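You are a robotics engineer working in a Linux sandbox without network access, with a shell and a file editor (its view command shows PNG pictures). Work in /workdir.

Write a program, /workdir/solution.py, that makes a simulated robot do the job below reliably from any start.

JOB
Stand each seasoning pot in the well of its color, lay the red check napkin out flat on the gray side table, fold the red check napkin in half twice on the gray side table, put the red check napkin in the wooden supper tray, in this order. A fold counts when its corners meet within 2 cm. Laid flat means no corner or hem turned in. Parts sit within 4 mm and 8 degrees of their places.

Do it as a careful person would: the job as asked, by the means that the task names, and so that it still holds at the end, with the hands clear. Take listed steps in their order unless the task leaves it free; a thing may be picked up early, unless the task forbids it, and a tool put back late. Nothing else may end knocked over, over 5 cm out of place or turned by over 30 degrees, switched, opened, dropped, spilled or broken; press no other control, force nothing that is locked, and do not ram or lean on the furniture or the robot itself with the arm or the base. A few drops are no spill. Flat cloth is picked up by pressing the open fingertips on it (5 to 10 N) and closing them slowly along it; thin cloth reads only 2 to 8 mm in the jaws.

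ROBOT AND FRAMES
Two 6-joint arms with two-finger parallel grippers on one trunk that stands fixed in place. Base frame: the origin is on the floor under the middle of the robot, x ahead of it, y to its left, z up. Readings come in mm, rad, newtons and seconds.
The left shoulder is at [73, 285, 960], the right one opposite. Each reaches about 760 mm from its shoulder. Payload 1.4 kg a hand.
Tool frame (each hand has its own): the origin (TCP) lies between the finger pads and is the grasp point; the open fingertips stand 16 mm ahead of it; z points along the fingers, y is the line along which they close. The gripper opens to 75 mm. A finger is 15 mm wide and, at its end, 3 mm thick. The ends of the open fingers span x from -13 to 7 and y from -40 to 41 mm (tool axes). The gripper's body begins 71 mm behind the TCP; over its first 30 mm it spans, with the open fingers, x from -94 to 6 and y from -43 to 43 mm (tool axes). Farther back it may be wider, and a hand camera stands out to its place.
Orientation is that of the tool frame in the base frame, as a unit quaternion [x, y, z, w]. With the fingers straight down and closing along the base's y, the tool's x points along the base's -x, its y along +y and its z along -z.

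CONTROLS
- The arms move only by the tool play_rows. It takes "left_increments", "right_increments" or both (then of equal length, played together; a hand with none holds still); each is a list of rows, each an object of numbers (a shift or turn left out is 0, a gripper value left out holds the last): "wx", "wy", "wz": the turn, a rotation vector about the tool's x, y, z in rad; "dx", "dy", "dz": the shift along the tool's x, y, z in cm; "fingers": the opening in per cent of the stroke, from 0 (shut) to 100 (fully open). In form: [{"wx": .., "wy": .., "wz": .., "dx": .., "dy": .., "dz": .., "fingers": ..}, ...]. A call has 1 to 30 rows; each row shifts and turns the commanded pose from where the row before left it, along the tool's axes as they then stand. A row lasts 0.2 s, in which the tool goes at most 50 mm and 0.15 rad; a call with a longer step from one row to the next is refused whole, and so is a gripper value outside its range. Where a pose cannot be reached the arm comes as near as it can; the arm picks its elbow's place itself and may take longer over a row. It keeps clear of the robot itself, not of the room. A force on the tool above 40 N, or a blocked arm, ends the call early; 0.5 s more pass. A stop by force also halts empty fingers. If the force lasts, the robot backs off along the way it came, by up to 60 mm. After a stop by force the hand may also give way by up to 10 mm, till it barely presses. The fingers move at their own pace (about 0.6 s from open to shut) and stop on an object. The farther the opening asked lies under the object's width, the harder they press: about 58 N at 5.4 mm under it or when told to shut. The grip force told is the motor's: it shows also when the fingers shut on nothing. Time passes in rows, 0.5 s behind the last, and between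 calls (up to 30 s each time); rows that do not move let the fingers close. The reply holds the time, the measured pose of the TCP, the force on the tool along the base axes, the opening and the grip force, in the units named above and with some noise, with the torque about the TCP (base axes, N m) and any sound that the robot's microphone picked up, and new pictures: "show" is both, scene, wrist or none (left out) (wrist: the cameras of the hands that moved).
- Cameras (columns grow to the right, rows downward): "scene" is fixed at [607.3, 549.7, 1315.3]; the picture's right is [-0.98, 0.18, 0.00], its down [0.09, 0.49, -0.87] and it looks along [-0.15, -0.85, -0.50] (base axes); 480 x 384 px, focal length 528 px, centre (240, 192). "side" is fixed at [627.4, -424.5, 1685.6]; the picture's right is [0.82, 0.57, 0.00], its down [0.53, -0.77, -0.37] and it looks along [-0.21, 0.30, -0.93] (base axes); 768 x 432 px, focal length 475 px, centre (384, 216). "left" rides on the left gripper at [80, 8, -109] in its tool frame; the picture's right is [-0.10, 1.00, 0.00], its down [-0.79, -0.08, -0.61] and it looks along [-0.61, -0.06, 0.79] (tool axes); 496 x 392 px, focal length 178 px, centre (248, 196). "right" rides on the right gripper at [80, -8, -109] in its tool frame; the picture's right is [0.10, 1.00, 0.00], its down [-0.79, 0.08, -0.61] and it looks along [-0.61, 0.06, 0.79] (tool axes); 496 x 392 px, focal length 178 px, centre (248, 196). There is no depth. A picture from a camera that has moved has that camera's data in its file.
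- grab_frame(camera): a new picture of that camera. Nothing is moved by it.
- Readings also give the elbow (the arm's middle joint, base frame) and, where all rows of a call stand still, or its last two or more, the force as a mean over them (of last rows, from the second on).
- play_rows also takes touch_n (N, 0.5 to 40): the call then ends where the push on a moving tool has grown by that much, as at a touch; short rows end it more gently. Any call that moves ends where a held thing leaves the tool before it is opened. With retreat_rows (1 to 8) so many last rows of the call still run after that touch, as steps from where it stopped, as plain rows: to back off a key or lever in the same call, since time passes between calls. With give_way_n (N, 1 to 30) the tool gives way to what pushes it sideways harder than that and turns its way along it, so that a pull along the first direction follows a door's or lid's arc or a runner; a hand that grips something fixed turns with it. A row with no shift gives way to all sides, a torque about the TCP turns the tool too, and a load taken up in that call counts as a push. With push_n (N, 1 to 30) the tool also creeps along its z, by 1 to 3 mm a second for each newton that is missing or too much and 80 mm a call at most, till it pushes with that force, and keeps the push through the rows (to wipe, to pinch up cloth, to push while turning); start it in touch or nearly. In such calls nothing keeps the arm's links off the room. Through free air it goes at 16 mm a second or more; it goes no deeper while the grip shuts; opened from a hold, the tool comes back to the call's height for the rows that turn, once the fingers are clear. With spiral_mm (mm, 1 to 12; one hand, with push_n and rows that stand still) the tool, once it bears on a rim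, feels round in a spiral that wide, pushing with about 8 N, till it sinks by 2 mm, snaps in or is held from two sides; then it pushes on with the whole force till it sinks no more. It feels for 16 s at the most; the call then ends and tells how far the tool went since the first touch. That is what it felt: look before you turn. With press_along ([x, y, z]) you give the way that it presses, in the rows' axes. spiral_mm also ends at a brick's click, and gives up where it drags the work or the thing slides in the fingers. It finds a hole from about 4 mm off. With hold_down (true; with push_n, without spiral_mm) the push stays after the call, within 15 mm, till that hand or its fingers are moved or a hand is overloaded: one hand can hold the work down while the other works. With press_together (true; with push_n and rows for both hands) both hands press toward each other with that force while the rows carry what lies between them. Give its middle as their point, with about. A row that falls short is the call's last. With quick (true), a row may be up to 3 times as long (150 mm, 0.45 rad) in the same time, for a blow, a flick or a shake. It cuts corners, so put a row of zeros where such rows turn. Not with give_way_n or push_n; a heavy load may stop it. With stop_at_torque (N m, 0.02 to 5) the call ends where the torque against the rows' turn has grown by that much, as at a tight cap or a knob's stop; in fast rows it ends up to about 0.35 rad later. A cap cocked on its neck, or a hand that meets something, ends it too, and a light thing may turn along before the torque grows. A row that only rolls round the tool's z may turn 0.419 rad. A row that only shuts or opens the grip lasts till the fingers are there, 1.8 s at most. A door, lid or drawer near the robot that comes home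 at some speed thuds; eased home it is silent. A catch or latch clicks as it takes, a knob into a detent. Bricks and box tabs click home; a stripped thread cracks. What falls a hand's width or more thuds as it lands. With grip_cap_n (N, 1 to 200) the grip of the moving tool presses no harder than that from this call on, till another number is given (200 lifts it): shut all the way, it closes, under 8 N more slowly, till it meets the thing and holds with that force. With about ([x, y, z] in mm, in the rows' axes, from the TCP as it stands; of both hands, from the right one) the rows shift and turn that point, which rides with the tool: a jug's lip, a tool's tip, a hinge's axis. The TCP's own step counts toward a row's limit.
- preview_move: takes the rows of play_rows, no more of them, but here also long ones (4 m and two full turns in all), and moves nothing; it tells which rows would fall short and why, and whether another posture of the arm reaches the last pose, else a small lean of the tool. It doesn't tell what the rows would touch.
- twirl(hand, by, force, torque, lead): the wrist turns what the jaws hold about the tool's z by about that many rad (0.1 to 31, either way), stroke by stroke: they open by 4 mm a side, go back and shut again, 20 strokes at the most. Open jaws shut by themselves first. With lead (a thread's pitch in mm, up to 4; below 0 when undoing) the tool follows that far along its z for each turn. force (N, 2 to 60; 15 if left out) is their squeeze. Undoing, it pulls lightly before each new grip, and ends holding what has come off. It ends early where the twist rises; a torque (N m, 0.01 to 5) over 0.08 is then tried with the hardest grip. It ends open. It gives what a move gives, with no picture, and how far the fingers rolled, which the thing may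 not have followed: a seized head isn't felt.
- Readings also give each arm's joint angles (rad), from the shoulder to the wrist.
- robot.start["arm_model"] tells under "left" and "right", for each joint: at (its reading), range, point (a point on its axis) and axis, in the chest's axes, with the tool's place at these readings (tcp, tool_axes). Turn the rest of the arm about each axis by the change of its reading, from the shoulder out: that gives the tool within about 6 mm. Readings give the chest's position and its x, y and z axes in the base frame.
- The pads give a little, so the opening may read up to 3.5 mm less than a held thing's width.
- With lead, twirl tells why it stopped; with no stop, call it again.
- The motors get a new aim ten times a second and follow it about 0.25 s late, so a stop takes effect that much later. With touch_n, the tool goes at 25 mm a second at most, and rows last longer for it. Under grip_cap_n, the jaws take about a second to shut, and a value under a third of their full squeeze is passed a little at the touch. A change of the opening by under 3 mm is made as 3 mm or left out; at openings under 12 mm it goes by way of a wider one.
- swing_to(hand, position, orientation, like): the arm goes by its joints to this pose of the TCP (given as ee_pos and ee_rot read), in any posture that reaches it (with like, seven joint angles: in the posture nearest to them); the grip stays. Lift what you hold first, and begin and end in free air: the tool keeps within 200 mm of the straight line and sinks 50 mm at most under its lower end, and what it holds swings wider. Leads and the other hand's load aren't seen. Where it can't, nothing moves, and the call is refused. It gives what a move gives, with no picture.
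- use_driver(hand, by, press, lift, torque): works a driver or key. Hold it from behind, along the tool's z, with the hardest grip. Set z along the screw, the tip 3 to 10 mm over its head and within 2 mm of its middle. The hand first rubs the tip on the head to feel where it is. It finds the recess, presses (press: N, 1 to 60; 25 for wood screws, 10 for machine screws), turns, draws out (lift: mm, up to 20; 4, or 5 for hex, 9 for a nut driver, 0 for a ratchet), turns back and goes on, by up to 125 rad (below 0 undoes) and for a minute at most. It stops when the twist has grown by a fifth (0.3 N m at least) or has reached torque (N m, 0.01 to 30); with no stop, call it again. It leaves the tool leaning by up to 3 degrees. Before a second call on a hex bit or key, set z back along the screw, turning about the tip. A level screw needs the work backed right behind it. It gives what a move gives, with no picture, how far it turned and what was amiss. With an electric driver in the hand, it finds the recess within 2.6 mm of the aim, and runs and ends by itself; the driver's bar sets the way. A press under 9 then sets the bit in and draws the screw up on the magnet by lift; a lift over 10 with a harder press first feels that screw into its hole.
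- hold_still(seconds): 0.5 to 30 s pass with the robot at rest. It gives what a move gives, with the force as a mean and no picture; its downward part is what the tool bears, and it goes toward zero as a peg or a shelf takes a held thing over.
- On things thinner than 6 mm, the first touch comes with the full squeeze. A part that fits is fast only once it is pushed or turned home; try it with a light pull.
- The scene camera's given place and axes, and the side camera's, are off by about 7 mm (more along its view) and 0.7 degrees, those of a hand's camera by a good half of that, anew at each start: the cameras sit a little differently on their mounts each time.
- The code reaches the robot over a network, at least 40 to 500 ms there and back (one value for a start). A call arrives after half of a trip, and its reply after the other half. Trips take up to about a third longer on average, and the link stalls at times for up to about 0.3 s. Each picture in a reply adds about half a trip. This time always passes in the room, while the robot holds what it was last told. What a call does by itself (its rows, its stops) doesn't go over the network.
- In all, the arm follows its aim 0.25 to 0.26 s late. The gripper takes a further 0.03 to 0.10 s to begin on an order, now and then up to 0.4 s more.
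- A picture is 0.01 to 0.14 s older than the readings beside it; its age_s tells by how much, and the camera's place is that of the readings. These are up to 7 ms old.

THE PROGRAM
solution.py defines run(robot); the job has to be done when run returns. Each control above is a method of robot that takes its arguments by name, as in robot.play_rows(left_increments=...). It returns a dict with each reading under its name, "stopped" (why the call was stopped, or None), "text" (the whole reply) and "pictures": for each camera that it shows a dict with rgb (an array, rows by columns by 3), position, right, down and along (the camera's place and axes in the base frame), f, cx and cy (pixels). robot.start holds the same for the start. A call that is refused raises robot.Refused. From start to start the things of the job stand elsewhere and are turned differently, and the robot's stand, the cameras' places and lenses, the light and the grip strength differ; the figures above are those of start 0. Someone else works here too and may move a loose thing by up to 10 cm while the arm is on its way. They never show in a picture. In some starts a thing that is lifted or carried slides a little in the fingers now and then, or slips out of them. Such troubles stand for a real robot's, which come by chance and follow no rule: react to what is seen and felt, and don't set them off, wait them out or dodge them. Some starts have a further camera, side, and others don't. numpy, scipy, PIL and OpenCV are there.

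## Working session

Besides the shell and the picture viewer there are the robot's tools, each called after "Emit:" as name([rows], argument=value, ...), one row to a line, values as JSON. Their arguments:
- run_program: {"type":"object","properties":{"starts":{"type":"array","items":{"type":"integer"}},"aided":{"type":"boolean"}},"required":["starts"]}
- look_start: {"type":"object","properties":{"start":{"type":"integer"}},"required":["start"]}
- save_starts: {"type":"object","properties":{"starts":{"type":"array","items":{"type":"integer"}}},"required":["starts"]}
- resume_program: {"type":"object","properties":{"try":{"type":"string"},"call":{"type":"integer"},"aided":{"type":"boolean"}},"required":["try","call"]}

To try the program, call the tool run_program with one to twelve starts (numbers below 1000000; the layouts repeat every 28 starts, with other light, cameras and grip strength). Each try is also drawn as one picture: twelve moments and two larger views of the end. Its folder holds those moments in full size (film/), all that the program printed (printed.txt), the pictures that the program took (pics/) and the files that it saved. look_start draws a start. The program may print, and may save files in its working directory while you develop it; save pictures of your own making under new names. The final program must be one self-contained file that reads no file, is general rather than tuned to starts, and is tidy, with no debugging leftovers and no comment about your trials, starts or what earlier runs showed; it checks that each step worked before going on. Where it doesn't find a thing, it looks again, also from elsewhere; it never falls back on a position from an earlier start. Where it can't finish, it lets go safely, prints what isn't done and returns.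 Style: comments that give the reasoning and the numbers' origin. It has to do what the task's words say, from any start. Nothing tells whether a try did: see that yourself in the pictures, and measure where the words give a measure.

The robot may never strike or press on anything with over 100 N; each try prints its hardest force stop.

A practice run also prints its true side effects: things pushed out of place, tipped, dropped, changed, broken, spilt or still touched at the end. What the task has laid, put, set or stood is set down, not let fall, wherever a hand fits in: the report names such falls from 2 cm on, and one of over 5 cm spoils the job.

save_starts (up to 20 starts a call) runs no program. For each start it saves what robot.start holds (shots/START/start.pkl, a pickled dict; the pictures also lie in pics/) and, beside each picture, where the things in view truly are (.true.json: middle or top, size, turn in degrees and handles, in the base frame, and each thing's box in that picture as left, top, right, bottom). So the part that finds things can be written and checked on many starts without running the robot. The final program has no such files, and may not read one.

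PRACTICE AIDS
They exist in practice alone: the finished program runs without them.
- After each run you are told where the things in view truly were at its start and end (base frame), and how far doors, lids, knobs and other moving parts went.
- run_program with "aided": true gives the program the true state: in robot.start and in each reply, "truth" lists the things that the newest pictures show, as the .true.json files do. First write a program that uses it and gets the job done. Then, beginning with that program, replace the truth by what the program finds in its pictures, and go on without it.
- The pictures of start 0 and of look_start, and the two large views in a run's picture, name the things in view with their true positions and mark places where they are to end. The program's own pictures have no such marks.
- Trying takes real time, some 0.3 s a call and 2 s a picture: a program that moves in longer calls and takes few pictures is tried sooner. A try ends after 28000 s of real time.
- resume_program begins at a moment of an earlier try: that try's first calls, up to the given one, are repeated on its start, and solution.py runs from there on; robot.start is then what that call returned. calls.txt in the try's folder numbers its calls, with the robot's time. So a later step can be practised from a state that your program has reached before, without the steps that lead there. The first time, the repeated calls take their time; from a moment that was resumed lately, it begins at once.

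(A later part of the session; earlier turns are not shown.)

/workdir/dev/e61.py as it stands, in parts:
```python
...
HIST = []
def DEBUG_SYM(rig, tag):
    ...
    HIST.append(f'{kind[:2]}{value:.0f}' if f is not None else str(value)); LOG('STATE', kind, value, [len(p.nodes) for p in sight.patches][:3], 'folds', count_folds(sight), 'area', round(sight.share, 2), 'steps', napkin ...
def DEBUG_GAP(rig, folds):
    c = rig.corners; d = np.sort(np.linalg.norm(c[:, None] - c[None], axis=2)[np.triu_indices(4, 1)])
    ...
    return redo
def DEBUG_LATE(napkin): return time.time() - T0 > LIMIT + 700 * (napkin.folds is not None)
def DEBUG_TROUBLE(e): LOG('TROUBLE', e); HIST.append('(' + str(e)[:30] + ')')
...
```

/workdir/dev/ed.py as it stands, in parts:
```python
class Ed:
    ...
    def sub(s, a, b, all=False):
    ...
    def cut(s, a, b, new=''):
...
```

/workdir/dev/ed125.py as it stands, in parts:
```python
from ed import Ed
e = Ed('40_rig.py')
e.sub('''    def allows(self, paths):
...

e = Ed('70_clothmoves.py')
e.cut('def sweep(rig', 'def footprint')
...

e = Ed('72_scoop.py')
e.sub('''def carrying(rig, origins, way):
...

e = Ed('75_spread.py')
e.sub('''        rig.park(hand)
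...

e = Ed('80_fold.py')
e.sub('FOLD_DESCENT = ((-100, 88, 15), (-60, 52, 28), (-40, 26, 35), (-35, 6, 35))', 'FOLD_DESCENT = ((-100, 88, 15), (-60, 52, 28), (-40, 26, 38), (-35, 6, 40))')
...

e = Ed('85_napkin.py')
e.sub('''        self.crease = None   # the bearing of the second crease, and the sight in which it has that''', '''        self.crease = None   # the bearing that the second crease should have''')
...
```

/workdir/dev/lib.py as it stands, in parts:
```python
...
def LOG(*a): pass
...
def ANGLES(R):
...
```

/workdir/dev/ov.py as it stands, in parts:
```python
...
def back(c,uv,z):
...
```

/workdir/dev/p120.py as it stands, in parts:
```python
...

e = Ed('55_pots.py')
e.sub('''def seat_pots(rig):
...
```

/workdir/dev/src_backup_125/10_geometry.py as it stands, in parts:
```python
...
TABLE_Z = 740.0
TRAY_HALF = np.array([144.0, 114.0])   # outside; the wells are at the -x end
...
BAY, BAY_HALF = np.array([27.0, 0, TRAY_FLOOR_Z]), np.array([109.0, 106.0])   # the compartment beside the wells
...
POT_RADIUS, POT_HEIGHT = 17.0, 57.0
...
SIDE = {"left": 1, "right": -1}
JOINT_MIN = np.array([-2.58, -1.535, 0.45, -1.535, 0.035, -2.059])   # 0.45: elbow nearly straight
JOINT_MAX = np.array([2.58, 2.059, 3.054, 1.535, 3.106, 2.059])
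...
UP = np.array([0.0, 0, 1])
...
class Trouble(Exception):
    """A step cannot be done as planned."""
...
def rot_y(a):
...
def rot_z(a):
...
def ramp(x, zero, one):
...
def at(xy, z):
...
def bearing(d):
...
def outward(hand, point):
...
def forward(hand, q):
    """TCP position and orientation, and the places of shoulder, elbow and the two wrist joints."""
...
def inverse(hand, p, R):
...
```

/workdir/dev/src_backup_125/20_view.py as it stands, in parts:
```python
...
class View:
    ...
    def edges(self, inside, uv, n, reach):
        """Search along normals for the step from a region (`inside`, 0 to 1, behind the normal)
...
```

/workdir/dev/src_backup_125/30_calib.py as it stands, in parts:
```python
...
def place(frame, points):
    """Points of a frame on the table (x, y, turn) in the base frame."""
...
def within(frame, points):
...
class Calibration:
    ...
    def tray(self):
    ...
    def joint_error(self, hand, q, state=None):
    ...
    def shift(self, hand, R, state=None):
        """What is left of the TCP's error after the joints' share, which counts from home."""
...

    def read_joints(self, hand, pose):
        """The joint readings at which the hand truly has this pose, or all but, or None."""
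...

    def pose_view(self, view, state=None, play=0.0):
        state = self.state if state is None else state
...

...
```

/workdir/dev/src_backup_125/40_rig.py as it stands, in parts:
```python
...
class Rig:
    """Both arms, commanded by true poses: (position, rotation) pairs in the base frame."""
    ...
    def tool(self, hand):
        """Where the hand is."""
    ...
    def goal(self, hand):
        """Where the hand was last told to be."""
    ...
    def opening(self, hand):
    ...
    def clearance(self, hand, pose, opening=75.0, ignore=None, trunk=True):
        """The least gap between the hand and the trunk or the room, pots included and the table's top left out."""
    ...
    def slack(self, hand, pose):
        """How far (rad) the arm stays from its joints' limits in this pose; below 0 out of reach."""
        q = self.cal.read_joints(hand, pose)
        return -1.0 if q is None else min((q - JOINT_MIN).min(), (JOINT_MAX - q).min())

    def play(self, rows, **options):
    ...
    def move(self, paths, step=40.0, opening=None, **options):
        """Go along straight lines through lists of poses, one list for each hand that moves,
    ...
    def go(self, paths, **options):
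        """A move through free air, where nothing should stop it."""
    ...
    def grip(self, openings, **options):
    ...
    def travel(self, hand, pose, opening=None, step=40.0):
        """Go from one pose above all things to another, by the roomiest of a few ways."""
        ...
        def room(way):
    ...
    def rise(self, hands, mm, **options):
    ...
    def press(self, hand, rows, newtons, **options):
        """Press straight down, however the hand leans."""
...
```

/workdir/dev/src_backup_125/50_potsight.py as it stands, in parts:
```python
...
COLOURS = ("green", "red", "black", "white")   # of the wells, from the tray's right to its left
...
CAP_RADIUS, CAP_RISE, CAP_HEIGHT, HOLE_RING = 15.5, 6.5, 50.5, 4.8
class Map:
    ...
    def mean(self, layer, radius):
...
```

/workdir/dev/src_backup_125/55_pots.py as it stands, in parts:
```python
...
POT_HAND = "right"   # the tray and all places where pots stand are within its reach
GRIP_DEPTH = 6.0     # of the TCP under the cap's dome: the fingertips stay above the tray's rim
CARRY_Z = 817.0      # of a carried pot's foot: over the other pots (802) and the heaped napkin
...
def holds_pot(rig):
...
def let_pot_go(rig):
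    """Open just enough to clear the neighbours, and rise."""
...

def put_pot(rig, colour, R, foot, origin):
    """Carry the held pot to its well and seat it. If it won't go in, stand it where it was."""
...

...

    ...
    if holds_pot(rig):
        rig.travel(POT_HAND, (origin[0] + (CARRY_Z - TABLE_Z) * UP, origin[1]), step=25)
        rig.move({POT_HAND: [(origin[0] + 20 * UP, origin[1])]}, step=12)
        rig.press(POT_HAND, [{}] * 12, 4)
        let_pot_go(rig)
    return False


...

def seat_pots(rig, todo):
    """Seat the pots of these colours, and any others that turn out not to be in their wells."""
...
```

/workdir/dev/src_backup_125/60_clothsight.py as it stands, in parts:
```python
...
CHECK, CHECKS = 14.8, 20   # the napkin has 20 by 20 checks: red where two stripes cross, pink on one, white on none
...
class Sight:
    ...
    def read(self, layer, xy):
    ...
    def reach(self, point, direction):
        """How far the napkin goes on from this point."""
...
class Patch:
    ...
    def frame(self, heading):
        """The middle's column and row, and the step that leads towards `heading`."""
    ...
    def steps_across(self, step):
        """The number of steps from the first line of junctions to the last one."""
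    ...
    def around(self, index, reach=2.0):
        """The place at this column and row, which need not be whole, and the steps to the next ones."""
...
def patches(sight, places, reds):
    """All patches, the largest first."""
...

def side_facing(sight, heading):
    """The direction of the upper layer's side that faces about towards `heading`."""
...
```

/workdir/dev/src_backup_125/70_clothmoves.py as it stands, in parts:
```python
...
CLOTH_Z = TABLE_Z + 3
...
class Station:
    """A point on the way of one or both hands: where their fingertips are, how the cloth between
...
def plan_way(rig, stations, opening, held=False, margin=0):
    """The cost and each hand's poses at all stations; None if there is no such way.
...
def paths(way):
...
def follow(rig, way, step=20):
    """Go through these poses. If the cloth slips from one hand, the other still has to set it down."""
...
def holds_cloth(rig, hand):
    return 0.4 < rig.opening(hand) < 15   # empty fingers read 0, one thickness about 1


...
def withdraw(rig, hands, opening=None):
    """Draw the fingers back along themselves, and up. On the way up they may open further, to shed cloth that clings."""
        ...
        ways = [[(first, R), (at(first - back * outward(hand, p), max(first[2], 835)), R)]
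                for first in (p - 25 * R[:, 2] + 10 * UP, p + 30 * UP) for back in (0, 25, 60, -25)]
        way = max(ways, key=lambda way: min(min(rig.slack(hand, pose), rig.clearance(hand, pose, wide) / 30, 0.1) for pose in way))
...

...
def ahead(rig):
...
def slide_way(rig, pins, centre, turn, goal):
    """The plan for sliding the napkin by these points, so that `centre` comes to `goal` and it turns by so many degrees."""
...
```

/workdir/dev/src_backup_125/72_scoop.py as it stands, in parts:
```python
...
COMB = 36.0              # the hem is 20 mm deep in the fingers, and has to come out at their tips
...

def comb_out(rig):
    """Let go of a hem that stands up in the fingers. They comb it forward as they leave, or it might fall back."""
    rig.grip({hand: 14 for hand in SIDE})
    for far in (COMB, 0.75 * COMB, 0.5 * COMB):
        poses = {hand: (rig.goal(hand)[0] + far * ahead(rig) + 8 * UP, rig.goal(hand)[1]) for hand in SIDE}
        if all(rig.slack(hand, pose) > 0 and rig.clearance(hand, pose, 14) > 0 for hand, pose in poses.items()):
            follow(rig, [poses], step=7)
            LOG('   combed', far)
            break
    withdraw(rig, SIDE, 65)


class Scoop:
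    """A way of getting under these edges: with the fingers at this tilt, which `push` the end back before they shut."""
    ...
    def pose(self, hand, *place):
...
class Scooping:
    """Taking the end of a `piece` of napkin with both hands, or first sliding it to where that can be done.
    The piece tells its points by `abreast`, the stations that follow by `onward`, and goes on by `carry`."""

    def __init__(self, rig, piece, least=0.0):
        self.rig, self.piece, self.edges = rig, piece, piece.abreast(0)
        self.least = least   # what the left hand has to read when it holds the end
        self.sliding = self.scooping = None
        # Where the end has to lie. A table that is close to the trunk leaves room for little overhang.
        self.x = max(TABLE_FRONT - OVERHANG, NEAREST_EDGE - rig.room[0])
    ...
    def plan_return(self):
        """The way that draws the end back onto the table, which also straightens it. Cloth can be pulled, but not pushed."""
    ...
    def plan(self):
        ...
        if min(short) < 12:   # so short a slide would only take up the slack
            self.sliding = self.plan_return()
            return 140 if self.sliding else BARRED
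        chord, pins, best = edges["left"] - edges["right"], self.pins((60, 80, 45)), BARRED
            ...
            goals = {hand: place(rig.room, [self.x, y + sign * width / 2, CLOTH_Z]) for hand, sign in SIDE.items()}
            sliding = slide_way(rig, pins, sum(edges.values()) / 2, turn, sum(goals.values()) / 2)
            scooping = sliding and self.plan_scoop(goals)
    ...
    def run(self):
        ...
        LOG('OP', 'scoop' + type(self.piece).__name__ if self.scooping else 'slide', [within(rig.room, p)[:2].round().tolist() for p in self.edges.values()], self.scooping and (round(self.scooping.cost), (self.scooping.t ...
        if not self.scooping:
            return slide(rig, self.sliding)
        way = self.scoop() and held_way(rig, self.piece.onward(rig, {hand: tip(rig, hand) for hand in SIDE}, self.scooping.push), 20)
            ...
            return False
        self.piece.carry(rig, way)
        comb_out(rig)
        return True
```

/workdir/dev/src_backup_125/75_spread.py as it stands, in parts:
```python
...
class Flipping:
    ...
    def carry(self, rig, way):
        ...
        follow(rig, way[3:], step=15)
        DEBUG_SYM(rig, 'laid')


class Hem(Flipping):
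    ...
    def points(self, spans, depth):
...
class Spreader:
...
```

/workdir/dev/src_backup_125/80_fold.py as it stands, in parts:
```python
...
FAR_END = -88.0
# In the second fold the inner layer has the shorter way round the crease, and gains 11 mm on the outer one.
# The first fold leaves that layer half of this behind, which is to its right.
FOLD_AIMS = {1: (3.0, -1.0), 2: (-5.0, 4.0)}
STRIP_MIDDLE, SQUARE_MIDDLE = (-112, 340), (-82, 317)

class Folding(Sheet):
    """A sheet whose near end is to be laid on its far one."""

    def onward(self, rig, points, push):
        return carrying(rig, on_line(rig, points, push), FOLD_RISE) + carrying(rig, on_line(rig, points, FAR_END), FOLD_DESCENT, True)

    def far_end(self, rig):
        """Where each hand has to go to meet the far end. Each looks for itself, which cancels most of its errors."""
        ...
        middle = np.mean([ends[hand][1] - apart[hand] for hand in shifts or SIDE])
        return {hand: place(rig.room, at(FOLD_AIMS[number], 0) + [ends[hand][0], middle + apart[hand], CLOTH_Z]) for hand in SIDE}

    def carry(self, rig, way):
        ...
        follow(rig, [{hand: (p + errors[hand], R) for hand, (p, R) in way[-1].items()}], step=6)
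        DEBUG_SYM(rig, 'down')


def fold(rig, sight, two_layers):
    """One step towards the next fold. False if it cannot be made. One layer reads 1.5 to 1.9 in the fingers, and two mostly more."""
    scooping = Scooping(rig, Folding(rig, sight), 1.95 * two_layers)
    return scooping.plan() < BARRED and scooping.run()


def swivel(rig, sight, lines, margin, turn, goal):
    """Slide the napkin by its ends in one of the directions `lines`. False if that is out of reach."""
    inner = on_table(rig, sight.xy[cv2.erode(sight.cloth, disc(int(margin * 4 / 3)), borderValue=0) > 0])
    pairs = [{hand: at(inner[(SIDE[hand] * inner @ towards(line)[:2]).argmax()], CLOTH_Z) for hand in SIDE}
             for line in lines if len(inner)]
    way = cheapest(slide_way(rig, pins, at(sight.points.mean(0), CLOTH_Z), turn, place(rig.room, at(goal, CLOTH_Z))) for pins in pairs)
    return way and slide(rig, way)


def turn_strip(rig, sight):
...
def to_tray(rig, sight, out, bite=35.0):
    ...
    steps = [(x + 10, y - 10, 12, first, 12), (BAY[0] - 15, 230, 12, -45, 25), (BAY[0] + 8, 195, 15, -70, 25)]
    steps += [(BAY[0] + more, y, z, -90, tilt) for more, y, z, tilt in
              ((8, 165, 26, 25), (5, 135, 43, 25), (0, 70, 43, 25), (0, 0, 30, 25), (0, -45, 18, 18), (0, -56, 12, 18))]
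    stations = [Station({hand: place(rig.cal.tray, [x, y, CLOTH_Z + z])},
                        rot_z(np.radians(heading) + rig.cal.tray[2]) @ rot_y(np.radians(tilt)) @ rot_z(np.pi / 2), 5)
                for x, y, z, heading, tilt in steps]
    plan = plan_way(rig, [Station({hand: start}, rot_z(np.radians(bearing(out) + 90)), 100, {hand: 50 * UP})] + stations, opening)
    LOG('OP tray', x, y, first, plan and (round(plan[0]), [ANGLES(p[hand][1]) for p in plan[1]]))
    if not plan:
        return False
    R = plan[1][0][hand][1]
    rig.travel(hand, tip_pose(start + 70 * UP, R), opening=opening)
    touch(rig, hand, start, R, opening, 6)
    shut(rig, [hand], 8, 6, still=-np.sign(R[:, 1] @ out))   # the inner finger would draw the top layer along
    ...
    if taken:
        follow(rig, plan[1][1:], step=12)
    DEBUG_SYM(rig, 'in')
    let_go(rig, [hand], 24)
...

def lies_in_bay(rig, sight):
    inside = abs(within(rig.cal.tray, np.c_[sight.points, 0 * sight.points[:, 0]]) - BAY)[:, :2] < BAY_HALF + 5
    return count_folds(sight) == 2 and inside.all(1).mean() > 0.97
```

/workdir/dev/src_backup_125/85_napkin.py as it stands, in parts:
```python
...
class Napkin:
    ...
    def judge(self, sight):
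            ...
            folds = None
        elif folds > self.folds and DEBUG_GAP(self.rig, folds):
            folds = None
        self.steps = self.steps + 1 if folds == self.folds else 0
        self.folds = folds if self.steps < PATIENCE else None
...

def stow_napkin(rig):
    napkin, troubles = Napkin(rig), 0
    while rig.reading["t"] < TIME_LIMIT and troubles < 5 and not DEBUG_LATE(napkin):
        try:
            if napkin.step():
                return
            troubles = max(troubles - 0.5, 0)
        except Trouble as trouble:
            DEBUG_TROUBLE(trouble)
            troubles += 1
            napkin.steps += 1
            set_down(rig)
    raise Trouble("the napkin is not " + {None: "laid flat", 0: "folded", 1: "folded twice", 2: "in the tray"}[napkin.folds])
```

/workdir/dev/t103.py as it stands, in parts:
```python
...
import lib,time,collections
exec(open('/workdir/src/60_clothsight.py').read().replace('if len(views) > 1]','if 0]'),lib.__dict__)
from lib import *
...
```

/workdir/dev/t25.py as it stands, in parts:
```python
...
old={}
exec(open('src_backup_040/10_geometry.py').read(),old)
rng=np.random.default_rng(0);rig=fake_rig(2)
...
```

```bash
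cd /workdir/dev; cat > p126.py <<'E'
from ed import Ed
Ed('10_geometry.py').sub('''JOINT_MIN = np.array([-2.58, -1.535, 0.45, -1.535, 0.035, -2.059])   # 0.45: elbow nearly straight''',
'''JOINT_MIN = np.array([-2.58, -1.535, 0.58, -1.535, 0.035, -2.059])   # 0.58: a straighter elbow reads friction as a large force''')
Ed('30_calib.py').cut('    def read_joints', '    def pose_view', '''    def read_joints(self, hand, pose, least_elbow=-np.inf):
        """The joint readings at which the hand truly has this pose, or all but, or None."""
        for short in range(0, 49, 2):
            q = inverse(hand, pose[0] - self.shift(hand, pose[1]) - short * outward(hand, pose[0]), pose[1])
            if q is not None:
                q = q - self.joint_error(hand, q)
                if q[2] > least_elbow:
                    return q
        return None

''')
Ed('40_rig.py').sub('''        q = self.cal.read_joints(hand, pose)
        if q is None:
            raise''', '''        q = self.cal.read_joints(hand, pose, JOINT_MIN[2])
        if q is None:
            raise''')
e = Ed('70_clothmoves.py')
e.sub('return 0.4 < rig.opening(hand) < 15 ', 'return 0.4 < rig.opening(hand) < 12.5 ')
e.sub('for first in (p - 25 * R[:, 2] + 10 * UP, p + 30 * UP) for back', 'for first in (p - 25 * R[:, 2] + 10 * UP, p + 30 * UP, p + 30 * UP - 15 * outward(hand, p))\n                for back')
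e = Ed('72_scoop.py')
e.cut('def comb_out', 'class Scoop:', '''def comb_out(rig):
    """Let go of a hem that stands up in the fingers. They comb it forward as they leave, or it might fall back."""
    rig.grip({hand: 14 for hand in SIDE})
    poses = {}
    for hand in SIDE:
        p, R = rig.goal(hand)
        ends = [(p + share * COMB * ahead(rig) + 8 * UP, R) for share in (1, 0.85, 0.7, 0.5)]
        poses[hand] = next((end for end in ends if rig.slack(hand, end) > 0.02 and rig.clearance(hand, end, 14) > 0), (p, R))
        LOG('   combed', hand, round(np.linalg.norm(poses[hand][0] - p)))
    follow(rig, [poses], step=7)


''')
e.sub('''        self.piece.carry(rig, way)
        comb_out(rig)
        return True''', '''        self.piece.carry(rig, way)
        withdraw(rig, SIDE, 65)
        return True''')
e.sub('''    The piece tells its points by `abreast`, the stations that follow by `onward`, and goes on by `carry`."""
''', '''    The piece tells its points by `abreast`, the stations that follow by `onward`, and goes on by `carry`."""

    overrun, slid = 0.0, False   # by how much slides have taken the end too far, and whether the last step was one
''')
e.sub('''        self.sliding = self.scooping = None
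''', '''        self.sliding = self.scooping = self.miss = None
''')
e.sub('''            self.sliding = self.plan_return()
            return 140''', '''            self.sliding, self.miss = self.plan_return(), -np.mean(short)
            return 140''')
e.sub('''            sliding = slide_way(rig, pins, sum(edges.values()) / 2, turn, sum(goals.values()) / 2)''',
'''            sliding = slide_way(rig, pins, sum(edges.values()) / 2, turn, sum(goals.values()) / 2 + self.overrun * ahead(rig))''')
e.sub('''        if not self.scooping:
            return slide''', '''        if self.slid and self.miss:
            Scooping.overrun = np.clip(self.overrun + 0.5 * self.miss, -5, 10)
            LOG('   overrun', self.overrun)
        Scooping.slid = not (self.scooping or self.miss)
        if not self.scooping:
            return slide''')
e = Ed('75_spread.py')
e.sub('''        DEBUG_SYM(rig, 'laid')
''', '''        DEBUG_SYM(rig, 'laid')
        comb_out(rig)
''')
e = Ed('80_fold.py')
e.cut('# In the second fold the inner', 'STRIP_MIDDLE', '''# Where each hand aims (x, y), counted from the far end: these cancel the mean misses of the corners.
# In the second fold the inner layer has the shorter way round the crease, and gains 11 mm on the outer one.
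# The first fold leaves that layer half of this behind, which is to its right. The second one lays
# the upper half a little too far, since the pinch that draws the napkin into the tray takes some of it back.
FOLD_AIMS = {1: {"left": (-2, -2), "right": (11, -2)}, 2: {"left": (9, 4), "right": (9, 4)}}
''')
e.sub('''    """A sheet whose near end is to be laid on its far one."""
''', '''    """A sheet whose near end is to be laid on its far one."""

    def __init__(self, rig, sight):
        super().__init__(rig, sight)
        self.insets["right"] -= 5   # it takes the hem that much farther in than it is told to
''')
e.sub('at(FOLD_AIMS[number], 0)', 'at(FOLD_AIMS[number][hand], 0)')
e.sub('''        DEBUG_SYM(rig, 'down')
''', '''        DEBUG_SYM(rig, 'down')
        laid = {hand: rig.goal(hand) for hand in SIDE}
        comb_out(rig)
        self.pat(rig, laid)

    def pat(self, rig, laid):
        """The corners beside the fingers may still stand up. Shut fingertips that come down at a slant lay them forward."""
        rig.rise(SIDE, 18, step=12)
        DEBUG_SYM(rig, 'combed')
        way = [{hand: (p + rot_z(rig.room[2]) @ [x, SIDE[hand] * y, z], R) for hand, (p, R) in laid.items()}
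               for x, y, z in ((12, 0, 30), (2, 2, 16), (23, 8, -9), (23, 8, 10))]
        if all(rig.slack(hand, pose) > 0 and rig.clearance(hand, pose, 14) > 0 for poses in way for hand, pose in poses.items()):
            rig.go(paths(way[:1]), step=15, opening=0)
            follow(rig, way[1:3], step=7)
            DEBUG_SYM(rig, 'pressed')
            follow(rig, way[3:], step=7)
            DEBUG_SYM(rig, 'patted')
''')
e.cut('    steps += [(BAY[0] + more', "    LOG('OP tray'", '''    steps += [(BAY[0] + more, y, z, -90, tilt) for more, y, z, tilt in
              ((8, 165, 26, 25), (5, 135, 43, 25), (0, 70, 43, 25), (0, 0, 30, 25))]

    def plan_to(end):
        stations = [Station({hand: place(rig.cal.tray, [x, y, CLOTH_Z + z])},
                            rot_z(np.radians(heading) + rig.cal.tray[2]) @ rot_y(np.radians(tilt)) @ rot_z(np.pi / 2), 5)
                    for x, y, z, heading, tilt in steps + [(BAY[0], end + 12, 19, -90, 18), (BAY[0], end, 12, -90, 18)]]
        return plan_way(rig, [Station({hand: start}, rot_z(np.radians(bearing(out) + 90)), 100, {hand: 50 * UP})] + stations, opening)

    # The napkin trails the fingers by 140 mm, and its end has to come off the compartment's wall.
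    plan = plan_to(-68) or plan_to(-56)
''')
e.sub('''        follow(rig, plan[1][1:], step=12)
''', '''        follow(rig, plan[1][1:2], step=12)   # once it is off the table, the hand knows its command again
        follow(rig, plan[1][2:], step=12)
''')
e.sub("plan and (round(plan[0]), [ANGLES", "plan and (round(plan[0]), within(rig.cal.tray, plan[1][-1][hand][0]).round(), [ANGLES")
e.cut('def lies_in_bay', None, '''def lies_in_bay(rig, sight):
    """The tray's wood and shadows blur the outline, and the pinch has left a ridge, so this asks less than on the table."""
    inside = abs(within(rig.cal.tray, np.c_[sight.points, 0 * sight.points[:, 0]]) - BAY)[:, :2] < BAY_HALF + 5
    LOG('   bay', len(sight.patches[0].nodes) if sight.patches else 0, round(sight.share, 3), inside.all(1).mean().round(3))
    return bool(sight.patches) and len(sight.patches[0].nodes) > 44 and 0.21 < sight.share < 0.335 and inside.all(1).mean() > 0.95
''')
Ed('60_clothsight.py').sub('''def side_facing''', '''def extent(sight, heading, side):
    """How far all layers together reach across the upper one towards `heading`, within two checks of the `side` (a heading too)."""
    patch = sight.patches[0]
    (middle, step), aside = patch.frame(heading), patch.frame(side)[1]
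    steps, last = patch.steps_across(step), patch.steps_across(aside) / 2
    reaches = [[sight.reach(point, sign * step @ axes) for point, axes in
                (patch.around(middle + (last - s) * aside + sign * (steps / 2 - 1) * step) for s in np.linspace(0, 2, 5))]
               for sign in (-1, 1)]
    return (steps - 2) * CHECK + np.max(reaches, 1).sum()


def overhang(sight, folds):
    """By how much a fold that has just been made is larger than the napkin's half at its corners, which lie ahead and,
    after the second fold, on the left. A corner that misses another one by 20 mm shows as 10 or more, unless it is hidden."""
    half = CHECK * CHECKS / 2
    if folds == 1:
        return max(extent(sight, 0, 90) - half, extent(sight, 0, -90) - half, extent(sight, 90, 0) - 2 * half - 5)
    return max(extent(sight, 0, 90), extent(sight, 90, 0)) - half


def side_facing''')
e = Ed('85_napkin.py')
e.sub('''        elif folds > self.folds and DEBUG_GAP(self.rig, folds):
            folds = None
''', '''        elif folds > self.folds and DEBUG_GAP(self.rig, folds, overhang(sight, folds)) > 11 + 8 * ramp(self.rig.reading["t"] / TIME_LIMIT, 0.5, 0.9):
            folds = None   # less is asked when there is little time to do it again
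''')
e.cut('def stow_napkin', None, '''def stow_napkin(rig):
    napkin, troubles, free = Napkin(rig), 0, True
    while rig.reading["t"] < TIME_LIMIT and troubles < 6 and not DEBUG_LATE(napkin):
        try:
            if not free:
                set_down(rig)
                free = True
            if napkin.step():
                return
            troubles = max(troubles - 0.5, 0)
        except (Trouble, rig.robot.Refused) as trouble:
            DEBUG_TROUBLE(trouble)
            troubles, free = troubles + 1, False
            napkin.steps += 1
    raise Trouble("the napkin is not " + {None: "laid flat", 0: "folded", 1: "folded twice", 2: "in the tray"}[napkin.folds])
''')
E
python3 p126.py
python3 - <<'E'
s=open('/workdir/dev/e61.py').read()
i=s.index('def DEBUG_GAP'); j=s.index('def DEBUG_LATE')
s=s[:i]+'''def DEBUG_GAP(rig, folds, over):
    c = rig.corners; d = np.sort(np.linalg.norm(c[:, None] - c[None], axis=2)[np.triu_indices(4, 1)])
    gap = d[1] if folds == 1 else d[5]
    LOG('GAP', folds, round(gap), round(over))
    HIST.append(f'G{folds}:{gap:.0f}/{over:.0f}')
    return over - 8
'''+s[j:]
open('/workdir/dev/e61.py','w').write(s)
E
cd ..; python3 dev/build.py dev/devtools.py dev/cloth3.py dev/e61.py; cd dev; cat lib.py | head -40; python3 t94.py
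```

```text
import glob,pickle,sys,json
sys.path.insert(0,'/workdir/dev')
for _f in sorted(glob.glob('/workdir/src/[0-8]*.py')): exec(compile(open(_f).read(),_f,'exec'))
np.set_printoptions(precision=2,suppress=True,linewidth=170)
from mont import mont
def truth_of(i):
    th={}
    for f in glob.glob(f'/workdir/shots/{i}/pics/*.true.json'):
        for t in json.load(open(f))['things']: th[t['name']+('_top' if 'top' in t else '')]=t
    return th
def load_view(f):
    d=pickle.load(open(f,'rb'));v=View(d['name'],d['picture'],d['reading']);v.camera=d['camera'];v.d=d;v.file=f
    if v.name in SIDE: v.tool=d['tool'];v.hide_hand(v.tool,v.opening)
    v.truth={t['name']:t for t in d['truth'] or [] if 'centre' in t}
    return v
def bgr(im): return np.clip(im[...,::-1],0,255).astype(np.uint8)
def ortho(v,x0,x1,y0,y1,res=1.,z=742):
    X,Y=np.meshgrid(np.arange(x1,x0,-res),np.arange(y1,y0,-res),indexing='ij')
    im=bgr(sample(v.image,v.project(np.stack([X,Y,0*X+z],-1)))*1.3).copy()
    for x in range(int(x0)//50*50+50,int(x1),50):
        for y in range(int(y0)//50*50+50,int(y1),50): cv2.circle(im,(int((y1-y)/res),int((x1-x)/res)),1,(255,255,0),-1)
        cv2.putText(im,str(x),(0,int((x1-x)/res)),0,.35,(255,255,0))
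    for y in range(int(y0)//50*50+50,int(y1),50): cv2.putText(im,str(y),(int((y1-y)/res)-10,im.shape[0]-3),0,.35,(255,255,0))
    n=v.truth.get('red check napkin')
    if n:
        for i,c in enumerate(n['own_corners']):
            c=v.on_plane(v.project(np.array(c,float)),z);cv2.putText(im,str(i),(int((y1-c[1])/res)+3,int((x1-c[0])/res)),0,.4,(0,255,0));cv2.circle(im,(int((y1-c[1])/res),int((x1-c[0])/res)),2,(0,255,0),-1)
    return im
class FakeRobot:
    def __init__(s, fixed):
        s.start={'pictures':{n:None for n in fixed},'t':1}
        for h in SIDE:
            p,R=np.array([215.,320*SIDE[h],1000]),aim(0,5)
            s.start.update({h+'_ee_pos':p,h+'_ee_rot':Rotation.from_matrix(R).as_quat(),h+'_joint angles':np.insert(inverse(h,p,R),2,0),h+'_gripper_width':75.})
def fake_rig(start,tray=None):
    state,cov,fixed=pickle.load(open(f'/workdir/cache/{start}.pkl','rb'))
    rig=Rig(FakeRobot(fixed));rig.cal.state,rig.cal.cov=state,cov
    if tray is not None: rig.cal.state[:3]=tray
    rig.room=rig.cal.tray.copy();rig.pots={c:well_top(rig,c) for c in COLOURS};return rig
def LOG(*a): pass
152 [ 532. -383.] [(48,-28,[(-88,11,-10),(86,27,25)]),(47,-25,[(-88,11,-10),(86,27,25)]),(55,-28,[(-81,40,-27),(96,48,28)]),(66,-28,[(-90,34,-14),(96,48,28)])]
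156 [ 582. -380.] [(62,-36,[(-90,34,-14),(88,11,10)]),(66,-36,[(-101,16,-9),(94,28,12)]),(68,-36,[(-86,40,-16),(87,40,16)]),(69,-36,[(-90,34,-14),(83,47,19)])]
157 [ 534. -332.] [(56,-28,[(-88,11,-10),(85,30,26)]),(57,-28,[(-88,11,-10),(85,30,26)]),(54,-28,[(-80,40,-27),(97,48,28)]),(69,-28,[(-89,34,-14),(79,46,29)])]
158 [ 532. -482.] [(64,-25,[(-90,34,-14),(89,25,25)]),(72,-25,[(-80,19,-11),(-89,25,-25)]),(80,-21,[(-78,46,-29),(80,40,27)]),(84,-25,[(-90,34,-14),(97,48,28)])]
154 [ 532. -432.] [(54,-28,[(-90,34,-14),(86,27,25)]),(53,-28,[(-84,14,-10),(86,27,25)]),(66,-25,[(-78,46,-29),(97,48,28)]),(71,-28,[(-90,34,-14),(97,48,28)])]
146 [ 482. -334.] [(147,-5,[(-89,25,-25),(89,25,25)]),(147,-5,[(-89,25,-25),(86,27,25)]),(164,-5,[(-79,46,-29),(90,52,40)]),(183,-5,[(-71,41,-38),(83,47,19)])]
137 [ 584. -484.] [(84,-36,[(-87,25,2),(88,11,10)]),(129,-36,[(-56,38,-7),(93,28,12)]),(72,-36,[(-84,47,-19),(78,46,29)]),(95,-36,[(-73,31,-14),(78,46,29)])]
108 [ 585. -330.] [(50,-36,[(-88,11,-10),(88,11,10)]),(49,-36,[(-88,11,-10),(94,28,12)]),(56,-36,[(-78,46,-29),(79,46,29)]),(76,-36,[(-90,34,-14),(84,47,19)])]
6 [ 484. -332.] [(147,-5,[(-89,25,-25),(89,25,25)]),(147,-5,[(-89,25,-25),(87,27,25)]),(169,-5,[(-80,40,-27),(90,52,40)]),(183,-5,[(-71,41,-38),(83,47,19)])]
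25 [ 583. -484.] [(84,-36,[(-87,25,2),(88,11,10)]),(129,-36,[(-56,38,-7),(93,28,12)]),(73,-36,[(-83,47,-19),(78,46,29)]),(94,-36,[(-72,31,-14),(78,46,29)])]
```

```bash
cd /workdir; cat > src/90_run.py <<'E'


def attempt(rig, step, *arguments):
    """Do a step. Returns a list with what has kept it from being done, if anything has."""
    try:
        step(rig, *arguments)
        return []
    except (Trouble, rig.robot.Refused) as trouble:
        return [str(trouble)]


def run(robot):
    rig = Rig(robot)
    undone = attempt(rig, Rig.calibrate)
    if undone:
        print("Not done: nothing has been moved, because", undone[0])
        return
    for todo in (COLOURS, [], []):
        undone = attempt(rig, seat_pots, todo)
        if not undone:
            break
        attempt(rig, free_pot_hand)
    # The pots come first; but the napkin can also be done without them, if the hand has come free.
    if holds_pot(rig) and rig.handled:
        undone.append("the napkin has not been touched")
    else:
        undone = attempt(rig, stow_napkin)
        if undone:
            attempt(rig, set_down)
        undone += attempt(rig, seat_pots, [])   # the work beside them may have unseated one
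        attempt(rig, free_pot_hand)
    attempt(rig, Rig.park_both)
    print("Not done: " + "; ".join(undone) if undone else "Done: the pots are in their wells, and the folded napkin is in the tray.")
E
cd dev; python3 - <<'E'
from ed import Ed
e=Ed('55_pots.py')
e.sub('''def seat_pots(rig, todo):''','''def free_pot_hand(rig):
    """After any trouble with a pot: stand it on the table if it is still held, and take the hand away."""
    if rig.handled and holds_pot(rig):
        p, R = rig.tool(POT_HAND)
        spots = [p] + [place(rig.room, [x, y, 0]) for x in (-200, -170, -230) for y in range(-100, 101, 40)]
        poses = [(at(spot, TABLE_Z + CAP_HEIGHT - GRIP_DEPTH), R) for spot in spots
                 if (abs(within(rig.cal.tray, spot)[:2]) > TRAY_HALF + POT_RADIUS + 5).any()]
        p, R = max(poses, key=lambda pose: min(rig.clearance(POT_HAND, pose, 44), 200 * rig.slack(POT_HAND, pose), 15))
        stand_pot(rig, (p, R))
    rig.rise([POT_HAND], max(CARRY_Z + CAP_HEIGHT - rig.tool(POT_HAND)[0][2], 0), step=15)
    rig.handled = None
    rig.grip({POT_HAND: 75}, grip_cap_n=200)


def seat_pots(rig, todo):''')
e.sub('''        rig.travel(POT_HAND, (origin[0] + (CARRY_Z - TABLE_Z) * UP, origin[1]), step=25)
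        rig.move({POT_HAND: [(origin[0] + 20 * UP, origin[1])]}, step=12)
        rig.press(POT_HAND, [{}] * 12, 4)
        let_pot_go(rig)
''','''        stand_pot(rig, origin)
''')
e.sub('''def put_pot(''','''def stand_pot(rig, pose):
    """Stand the held pot on the table, where the hand has this pose."""
    rig.travel(POT_HAND, (pose[0] + (CARRY_Z - TABLE_Z) * UP, pose[1]), step=25)
    rig.move({POT_HAND: [(pose[0] + 20 * UP, pose[1])]}, step=12)
    rig.press(POT_HAND, [{}] * 12, 4)
    let_pot_go(rig)


def put_pot(''')
E
cat sights.py | head -60; cd ..; python3 dev/t82.py 125 164 166 170 173 2>&1 | cut -c1-220 | head -90
```

```text
# sights(runs, pattern): yields (tag, Sight, truth, tray) of logged surveys
from lib import *
import os
def surveys(runs, pat='.', cond=lambda n: True):
    for d in sum([sorted(glob.glob(f'/workdir/runs/{r}*')) for r in runs], []):
        if not os.path.exists(d + '/log.txt'): continue
        for l in open(d + '/log.txt'):
            m = re.match(r'NAP (\S+) view (\d+)', l)
            if not m or not re.search(pat, m.group(1)): continue
            n = int(m.group(2)); fs = [g for k in range(n - 3, n + 1) for g in glob.glob(f'{d}/views/{k:03d}_[rl]*.pkl')]
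            if len(fs) < 4 or 'left' not in fs[0] or any('left' in f for f in fs[1:]): continue
            last = load_view(fs[-1]); nn = last.truth.get('red check napkin')
            if not nn or not cond(nn): continue
            vs = [load_view(f) for f in fs[:-1]] + [last]; t = last.d['tray']
            S = Sight(vs, place(t, [-310, 100, 0]), place(t, [WALLS[0], 520, 0]), CLOTH_Z - 1); S.tray = t; S.views = vs
            yield os.path.basename(d).replace('_start', '_') + ' ' + m.group(1), S, nn
== 164
STATE open 0.23 [4, 4] folds None  | OP heap 169 73 313 [[-62.0, 453.0], [-49.0, 307.0]]
STATE open 0.26 [20, 11, 6] folds  | OP hem -58 223 313 [[-155.0, 219.0], [-77.0, 291.0]]
STATE open 0.42 [42, 28, 24] folds | OP hem 9 211 313 [[69.0, 277.0], [59.0, 370.0]]
OP miss
STATE open 0.44 [44, 30, 27] folds | OP hem 6 318 313 [[48.0, 222.0], [34.0, 382.0]]
OP miss
STATE open 0.43 [44, 12, 11] folds | OP hem 12 218 313 [[41.0, 287.0], [29.0, 386.0]]
STATE open 0.74 [268] folds None a | OP slide [[-237.0, 430.0], [-264.0, 208.0]] None
STATE open 0.75 [274] folds None a | OP scoopHem [[-275.0, 424.0], [-274.0, 201.0]] (52, (-36, 0), [(-90, 4
STATE open 0.86 [284] folds None a | OP wide -94 597 313 [[-191.0, 207.0], [-6.0, 199.0]]
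STATE open 0.88 [312] folds 0 area | OP slide [[-217.0, 451.0], [-181.0, 198.0]] None
STATE open 0.95 [353] folds 0 area | OP scoopOpenSheet [[-280.0, 440.0], [-276.0, 189.0]] (51, (-36, 0), [(
STATE flat 279.35103364763125 [362 | OP slide [[-238.0, 456.0], [-245.0, 204.0]] None
STATE flat 286.31101969711193 [361 | OP scoopFolding [[-273.0, 438.0], [-274.0, 190.0]] (51, (-36, 0), [(-9
STATE strip 15.264337522473747 [17 | OP turn 85
STATE strip 15.652475842498529 [17 | OP slide [[-247.0, 391.0], [-251.0, 290.0]] None
STATE strip 14.45683229480096 [174 | OP scoopFolding [[-278.0, 388.0], [-272.0, 287.0]] (57, (-36, 0), [(-9
TROUBLE stopped in row 2 (left hand): the force on the tool passed its
== 166
STATE open 0.23 [15, 4] folds None | OP fetch
STATE open 0.2 [12, 6, 6] folds No | OP heap -49 56 313 [[-125.0, 344.0], [-187.0, 252.0]]
STATE open 0.47 [34, 28, 14] folds | OP heap 135 86 313 [[-77.0, 399.0], [-135.0, 237.0]]
TROUBLE the napkin has slipped
STATE open 0.22 [21, 6] folds None | OP heap -119 51 313 [[-132.0, 270.0], [-44.0, 218.0]]
STATE open 0.29 [50, 10] folds Non | OP hem -46 232 313 [[-124.0, 280.0], [-53.0, 353.0]]
STATE open 0.58 [140, 30, 10] fold | OP hem 1 238 313 [[28.0, 246.0], [23.0, 381.0]]
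STATE open 0.76 [278, 4] folds Non | OP wide 24 369 313 [[38.0, 262.0], [-33.0, 431.0]]
STATE open 0.71 [251] folds None a | OP slide [[-170.0, 413.0], [-146.0, 171.0]] None
STATE open 0.87 [328] folds None a | OP scoopHem [[-277.0, 453.0], [-271.0, 208.0]] (84, (-28, 0), [(-90, 4
STATE flat 275.20537785443076 [361 | OP slide [[-237.0, 455.0], [-242.0, 210.0]] None
STATE flat 270.1481075262235 [361] | OP scoopFolding [[-274.0, 432.0], [-275.0, 196.0]] (62, (-25, 0), [(-9
STATE strip 17.029386365926403 [17 | OP turn 88
STATE strip 15.652475842498529 [17 | OP slide [[-243.0, 397.0], [-248.0, 293.0]] None
STATE strip 15.652475842498529 [17 | OP scoopFolding [[-277.0, 356.0], [-273.0, 251.0]] (78, (-25, 0), [(-9
STATE square 14.071247279470288 [8 | OP spin 131.9454470194272 (-70, 3) 0.5533404578123251
STATE square 13.92838827718412 [81 | OP spin 80.82174226754762 (-80, 3) 0.4254616427993674
STATE square 14.035668847618199 [8 | OP tray -102.71394620467203 264.28330641653486 -88.23140378386043 (11,
STATE square 14.035668847618199 [8 | OP tray -101.54629481821964 275.10545208220327 -88.39470683843233 (11,
== 170
STATE open 0.21 [11, 6, 4] folds N | OP heap 159 62 313 [[51.0, 405.0], [9.0, 287.0]]
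STATE open 0.42 [97, 10, 4] folds  | OP wide -45 374 313 [[-173.0, 200.0], [-36.0, 309.0]]
STATE open 0.76 [268, 4] folds Non | OP slide [[-232.0, 414.0], [-178.0, 215.0]] None
STATE open 0.82 [305] folds None a | OP scoopHem [[-278.0, 413.0], [-279.0, 209.0]] (57, (-25, 0), [(-90, 3
STATE open 0.83 [304] folds None a | OP wide 86 530 313 [[3.0, 428.0], [-185.0, 438.0]]
STATE open 0.97 [357] folds 0 area | OP slide [[-229.0, 433.0], [-240.0, 180.0]] None
STATE open 0.97 [359] folds 0 area | OP scoopOpenSheet [[-278.0, 438.0], [-278.0, 189.0]] (62, (-28, 0), [(
STATE open 0.97 [359] folds 0 area | OP slide [[-243.0, 445.0], [-246.0, 194.0]] None
STATE open 0.98 [359] folds 0 area | OP scoopOpenSheet [[-276.0, 436.0], [-276.0, 189.0]] (59, (-28, 0), [(
STATE open 0.97 [360] folds 0 area | OP slide [[-245.0, 439.0], [-249.0, 190.0]] None
STATE open 0.97 [360] folds 0 area | OP scoopOpenSheet [[-277.0, 436.0], [-278.0, 191.0]] (61, (-28, 0), [(
STATE flat 272.78013124126176 [359 | OP slide [[-243.0, 446.0], [-244.0, 195.0]] None
STATE flat 270.12219457127173 [360 | OP scoopFolding [[-275.0, 437.0], [-277.0, 191.0]] (51, (-28, 0), [(-9
STATE strip 9.0 [170] folds 1 area | OP turn 88
STATE strip 9.055385138137417 [167 | OP slide [[-255.0, 399.0], [-258.0, 298.0]] None
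STATE strip 10.04987562112089 [168 | OP scoopFolding [[-275.0, 390.0], [-273.0, 289.0]] (58, (-28, 0), [(-9
STATE square 12.24744871391589 [81 | OP spin 133.55909463742012 (-50, 3) 0.568915695808517
STATE square 11.445523142259598 [8 | OP tray -61.45430220821158 247.6284016758182 -66.09835051471028 (7, [(
STATE open 0.36 [102, 8] folds Non | OP hem 22 304 313 [[-20.0, 245.0], [-67.0, 372.0]]
== 173
STATE open 0.23 [10, 9, 6] folds N | OP hem 23 235 313 [[11.0, 327.0], [-40.0, 439.0]]
OP miss
STATE open 0.24 [10] folds None ar | OP heap 109 67 313 [[-76.0, 442.0], [-20.0, 321.0]]
STATE open 0.26 [20, 18, 17] folds | OP heap 169 70 313 [[-155.0, 373.0], [-186.0, 238.0]]
STATE open 0.26 [31, 17, 4] folds  | OP heap -26 70 313 [[-124.0, 372.0], [-174.0, 242.0]]
STATE open 0.24 [38, 6, 4] folds N | OP hem -19 265 313 [[-177.0, 263.0], [-142.0, 394.0]]
STATE open 0.28 [15, 12, 8] folds  | OP heap 126 53 313 [[13.0, 347.0], [-78.0, 290.0]]
STATE open 0.47 [132, 18, 4] folds | OP hem 78 378 313 [[3.0, 370.0], [-131.0, 390.0]]
STATE open 0.82 [313] folds None a | OP slide [[-245.0, 426.0], [-203.0, 182.0]] None
STATE open 0.89 [334] folds 0 area | OP scoopOpenSheet [[-274.0, 430.0], [-272.0, 192.0]] (56, (-28, 0), [(
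STATE flat 280.43715873614184 [361 | OP slide [[-243.0, 449.0], [-251.0, 196.0]] None
STATE flat 282.07268566807386 [361 | OP scoopFolding [[-275.0, 435.0], [-274.0, 189.0]] (51, (-28, 0), [(-9
STATE strip 7.615773105863909 [182 | OP turn 85
STATE strip 6.708203932499369 [173 | OP slide [[-254.0, 391.0], [-254.0, 288.0]] None
STATE strip 8.246211251235321 [174 | OP scoopFolding [[-275.0, 389.0], [-270.0, 287.0]] (57, (-28, 0), [(-9
STATE square 21.400934559032695 [7 | OP spin 132.4155633757099 (-50, 3) 0.5720188451231323
STATE square 27.073972741361768 [7 | OP tray -63.35634755741664 252.44708473711216 -69.1992610484835 (6, [(
```

```bash
cd /workdir; for s in 166 170 173; do echo == $s; grep -A12 "OP tray" runs/125_start$s/log.txt | cut -c1-260; done; grep -l "OP tray" runs/12[345]_*/log.txt
```

```text
== 166
OP tray -102.71394620467203 264.28330641653486 -88.23140378386043 (11, [(2, 12), (2, 17), (45, 37), (20, 32), (0, 32), (0, 32), (0, 32), (0, 37), (-7, 27), (-7, 27)])
   pressed right [-103.1  263.9] (2, 12) [-0.9 -0.9 -2.6] tilts [-0.] [0.18, 0.06, 0.0]
   w 0.0
   pinched w 75.1 0.0 tips [-321.8  800.1  240.6] [-103.8  278.5    1.2] [[-172, 393, 1], [-177, 391, 1], [-175, 381, 8], [-175, 381, 2]]
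   in w 75.1 0.0 tips [-321.8  800.1  240.6] [-103.8  278.5    1.2] [[-172, 393, 1], [-177, 391, 1], [-175, 381, 8], [-175, 381, 2]]
   align [-0.5  0.5] 0.03
   align [-1.5  0.5] 0.01
NAP op18 view 130 [[-176, 402, 741], [-180, 400, 741], [-178, 390, 748], [-178, 390, 742]] 0.26 755.0 sides [12, 4, 12, 6] t 1516.8 real 2394 call 0
STATE square 14.035668847618199 [81] folds 2 area 0.24 steps 4 -88
OP tray -101.54629481821964 275.10545208220327 -88.39470683843233 (11, [(2, 12), (2, 17), (45, 37), (20, 32), (0, 32), (0, 32), (0, 32), (0, 37), (-7, 27), (-7, 27)])
   pressed right [-101.9  274.8] (2, 12) [-0.1  1.6 -2.1] tilts [ 0.7  0.3  0.3 -0.5] [0.21, 0.05, 0.02]
   w 1.7
   pinched w 75.1 1.7 tips [-325.   800.7  242.9] [-100.8  289.1    1.7] [[-173, 400, 1], [-177, 398, 1], [-173, 385, 7], [-174, 388, 2]]
   in w 75.1 1.7 tips [-325.   800.7  242.9] [ 29.8 -42.2   9. ] [[1, 136, 31], [-4, 138, 26], [-9, 83, 18], [5, 127, 30]]
NAP op19 view 134 [[-3, 135, 773], [-8, 138, 768], [-13, 83, 757], [1, 127, 772]] 0.28 782.0 sides [9, 8, 56, 49] t 1571.2 real 2503 call 0
NAP bay view 136 [[-3, 135, 773], [-8, 138, 768], [-13, 83, 757], [1, 127, 772]] 0.28 782.0 sides [9, 8, 56, 49] t 1581.9 real 2513 call 0
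   plans [5]
   pressed right [39.9 82.8] (-75, 20) [-0.8 -0.  -1.8] tilts [0.1] [0.12, -0.2, 0.03]
   pinched [ 0.4  0.2 -0.4] w 1.7 t 1596.4
== 170
OP tray -61.45430220821158 247.6284016758182 -66.09835051471028 (7, [(24, 12), (24, 17), (45, 37), (20, 32), (0, 28), (0, 28), (0, 28), (0, 32), (-5, 19), (-5, 19)])
   pressed right [-61.7 248.1] (24, 12) [-0.5  0.5 -0.8] tilts [-0.3 -0.3  0.3  0.1] [0.13, 0.06, -0.03]
   w 2.1
   pinched w 74.9 2.1 tips [-326.3  699.8  241.5] [-66.9 262.9   2.7] [[-170, 339, 5], [-166, 332, 6], [-175, 343, 2], [-168, 347, 2]]
   in w 74.9 2.1 tips [-326.3  699.7  241.5] [ 24.5 -39.5   9. ] [[-41, 96, 14], [-43, 83, 13], [-49, 103, 7], [-41, 101, 8]]
NAP op18 view 144 [[-45, 98, 754], [-47, 85, 753], [-52, 104, 747], [-45, 102, 748]] 0.25 769.0 sides [7, 13, 21, 7] t 1349.1 real 1982 call 0
NAP bay view 146 [[-45, 98, 754], [-47, 85, 753], [-52, 104, 747], [-45, 102, 748]] 0.25 769.0 sides [7, 13, 21, 7] t 1358.2 real 1990 call 0
   plans [0]
   pressed right [18.8 48.3] (0, 20) [ 0.8 -0.  -2.6] tilts [-0.] [0.2, 0.07, 0.07]
   pinched [-0.9  1.   0.9] w 2.4 t 1368.7
   align [-3.  5.] 0.08
   align [-3.  4.] 0.06
NAP op19 view 150 [[-191, 363, 741], [-195, 367, 756], [-126, 151, 749], [-123, 158, 747]] 0.36 789.0 sides [216, 16, 227, 8] t 1396.1 real 2061 call 0
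== 173
OP tray -63.35634755741664 252.44708473711216 -69.1992610484835 (6, [(21, 12), (21, 17), (45, 37), (20, 32), (0, 28), (0, 28), (0, 28), (0, 32), (-3, 12), (-3, 12)])
   pressed right [-64.9 252.1] (21, 12) [ 0.2 -0.4 -1.4] tilts [0.1] [0.09, 0.14, 0.02]
   w 6.8
   pinched w 75.0 6.8 tips [-321.8  696.5  246.3] [-68.6 264.4   2.1] [[-177, 350, 3], [-167, 355, 1], [-166, 329, 4], [-165, 335, 9]]
   in w 75.0 2.2 tips [-321.9  696.5  246.3] [ 24.8 -35.5  11.1] [[-36, 103, 24], [-26, 105, 25], [-32, 84, 11], [-25, 84, 15]]
NAP op16 view 126 [[-39, 103, 763], [-29, 105, 765], [-35, 84, 751], [-29, 86, 754]] 0.26 767.0 sides [22, 10, 26, 7] t 1351.2 real 2230 call 0
NAP bay view 128 [[-39, 103, 763], [-29, 105, 765], [-35, 84, 751], [-29, 86, 754]] 0.26 767.0 sides [22, 10, 26, 7] t 1360.6 real 2238 call 0
   plans [3]
   pressed right [35.4 80.2] (-90, 12) [ 0.   0.7 -1.5] tilts [-0.2] [0.06, 0.16, 0.01]
   pinched [-0.3  1.3  1.1] w 3.0 t 1372.5
runs/124_start153/log.txt
runs/124_start154/log.txt
runs/124_start156/log.txt
runs/124_start158/log.txt
runs/124_start159/log.txt
runs/124_start161/log.txt
runs/125_start166/log.txt
runs/125_start170/log.txt
runs/125_start172/log.txt
runs/125_start173/log.txt
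```

```bash
cd /workdir/dev; time python3 t81.py 125_start164:op11:0 125_start164:op14:1 125_start170:op17:2 125_start166:op17:2 2>&1 | cut -c1-250
```

```text
== 125_164 op11 0.98 [ 583. -333.]
OP scoopFolding [[-273.0, 437.0], [-274.0, 184.0]] (51, (-36, 0), [(-91, 38, 36), (89, 36, -36)])
   tilt -36 0 51
   far left [-61.38 435.04 743.  ] 0.12574799540032366
   far right [-67.41 173.63 743.  ] 0.17170511444012637
   errors {'left': array([ 0.03, -0.01,  0.01]), 'right': array([ 0.01,  0.  , -0.01])} [(-80, 19, -11), (93, 28, 12)]
   combed left 37
   combed right 32
2.9 s
== 125_164 op14 0.5 [ 583. -333.]
OP scoopFolding [[-278.0, 387.0], [-272.0, 280.0]] (54, (-36, 0), [(-91, 44, 36), (89, 54, -36)])
   tilt -36 0 54
   far left [-72.42 396.46 743.  ] 0.23805124608877248
   errors {'left': array([ 0.03, -0.01,  0.02]), 'right': array([ 0.01,  0.  , -0.01])} [(-79, 46, -29), (86, 40, 16)]
   combed left 32
   combed right 37
2.4 s
== 125_170 op17 0.26 [ 532. -381.]
OP spin 21.185495885094213 (-70, 3, 0) 0.4077531372973826
0.6 s
== 125_166 op17 0.26 [ 533. -485.]
OP spin 42.96102374488004 (-70, 3, 0) 0.5602398328180425
0.6 s
real	0m12.076s
user	0m15.754s
sys	0m0.425s
```

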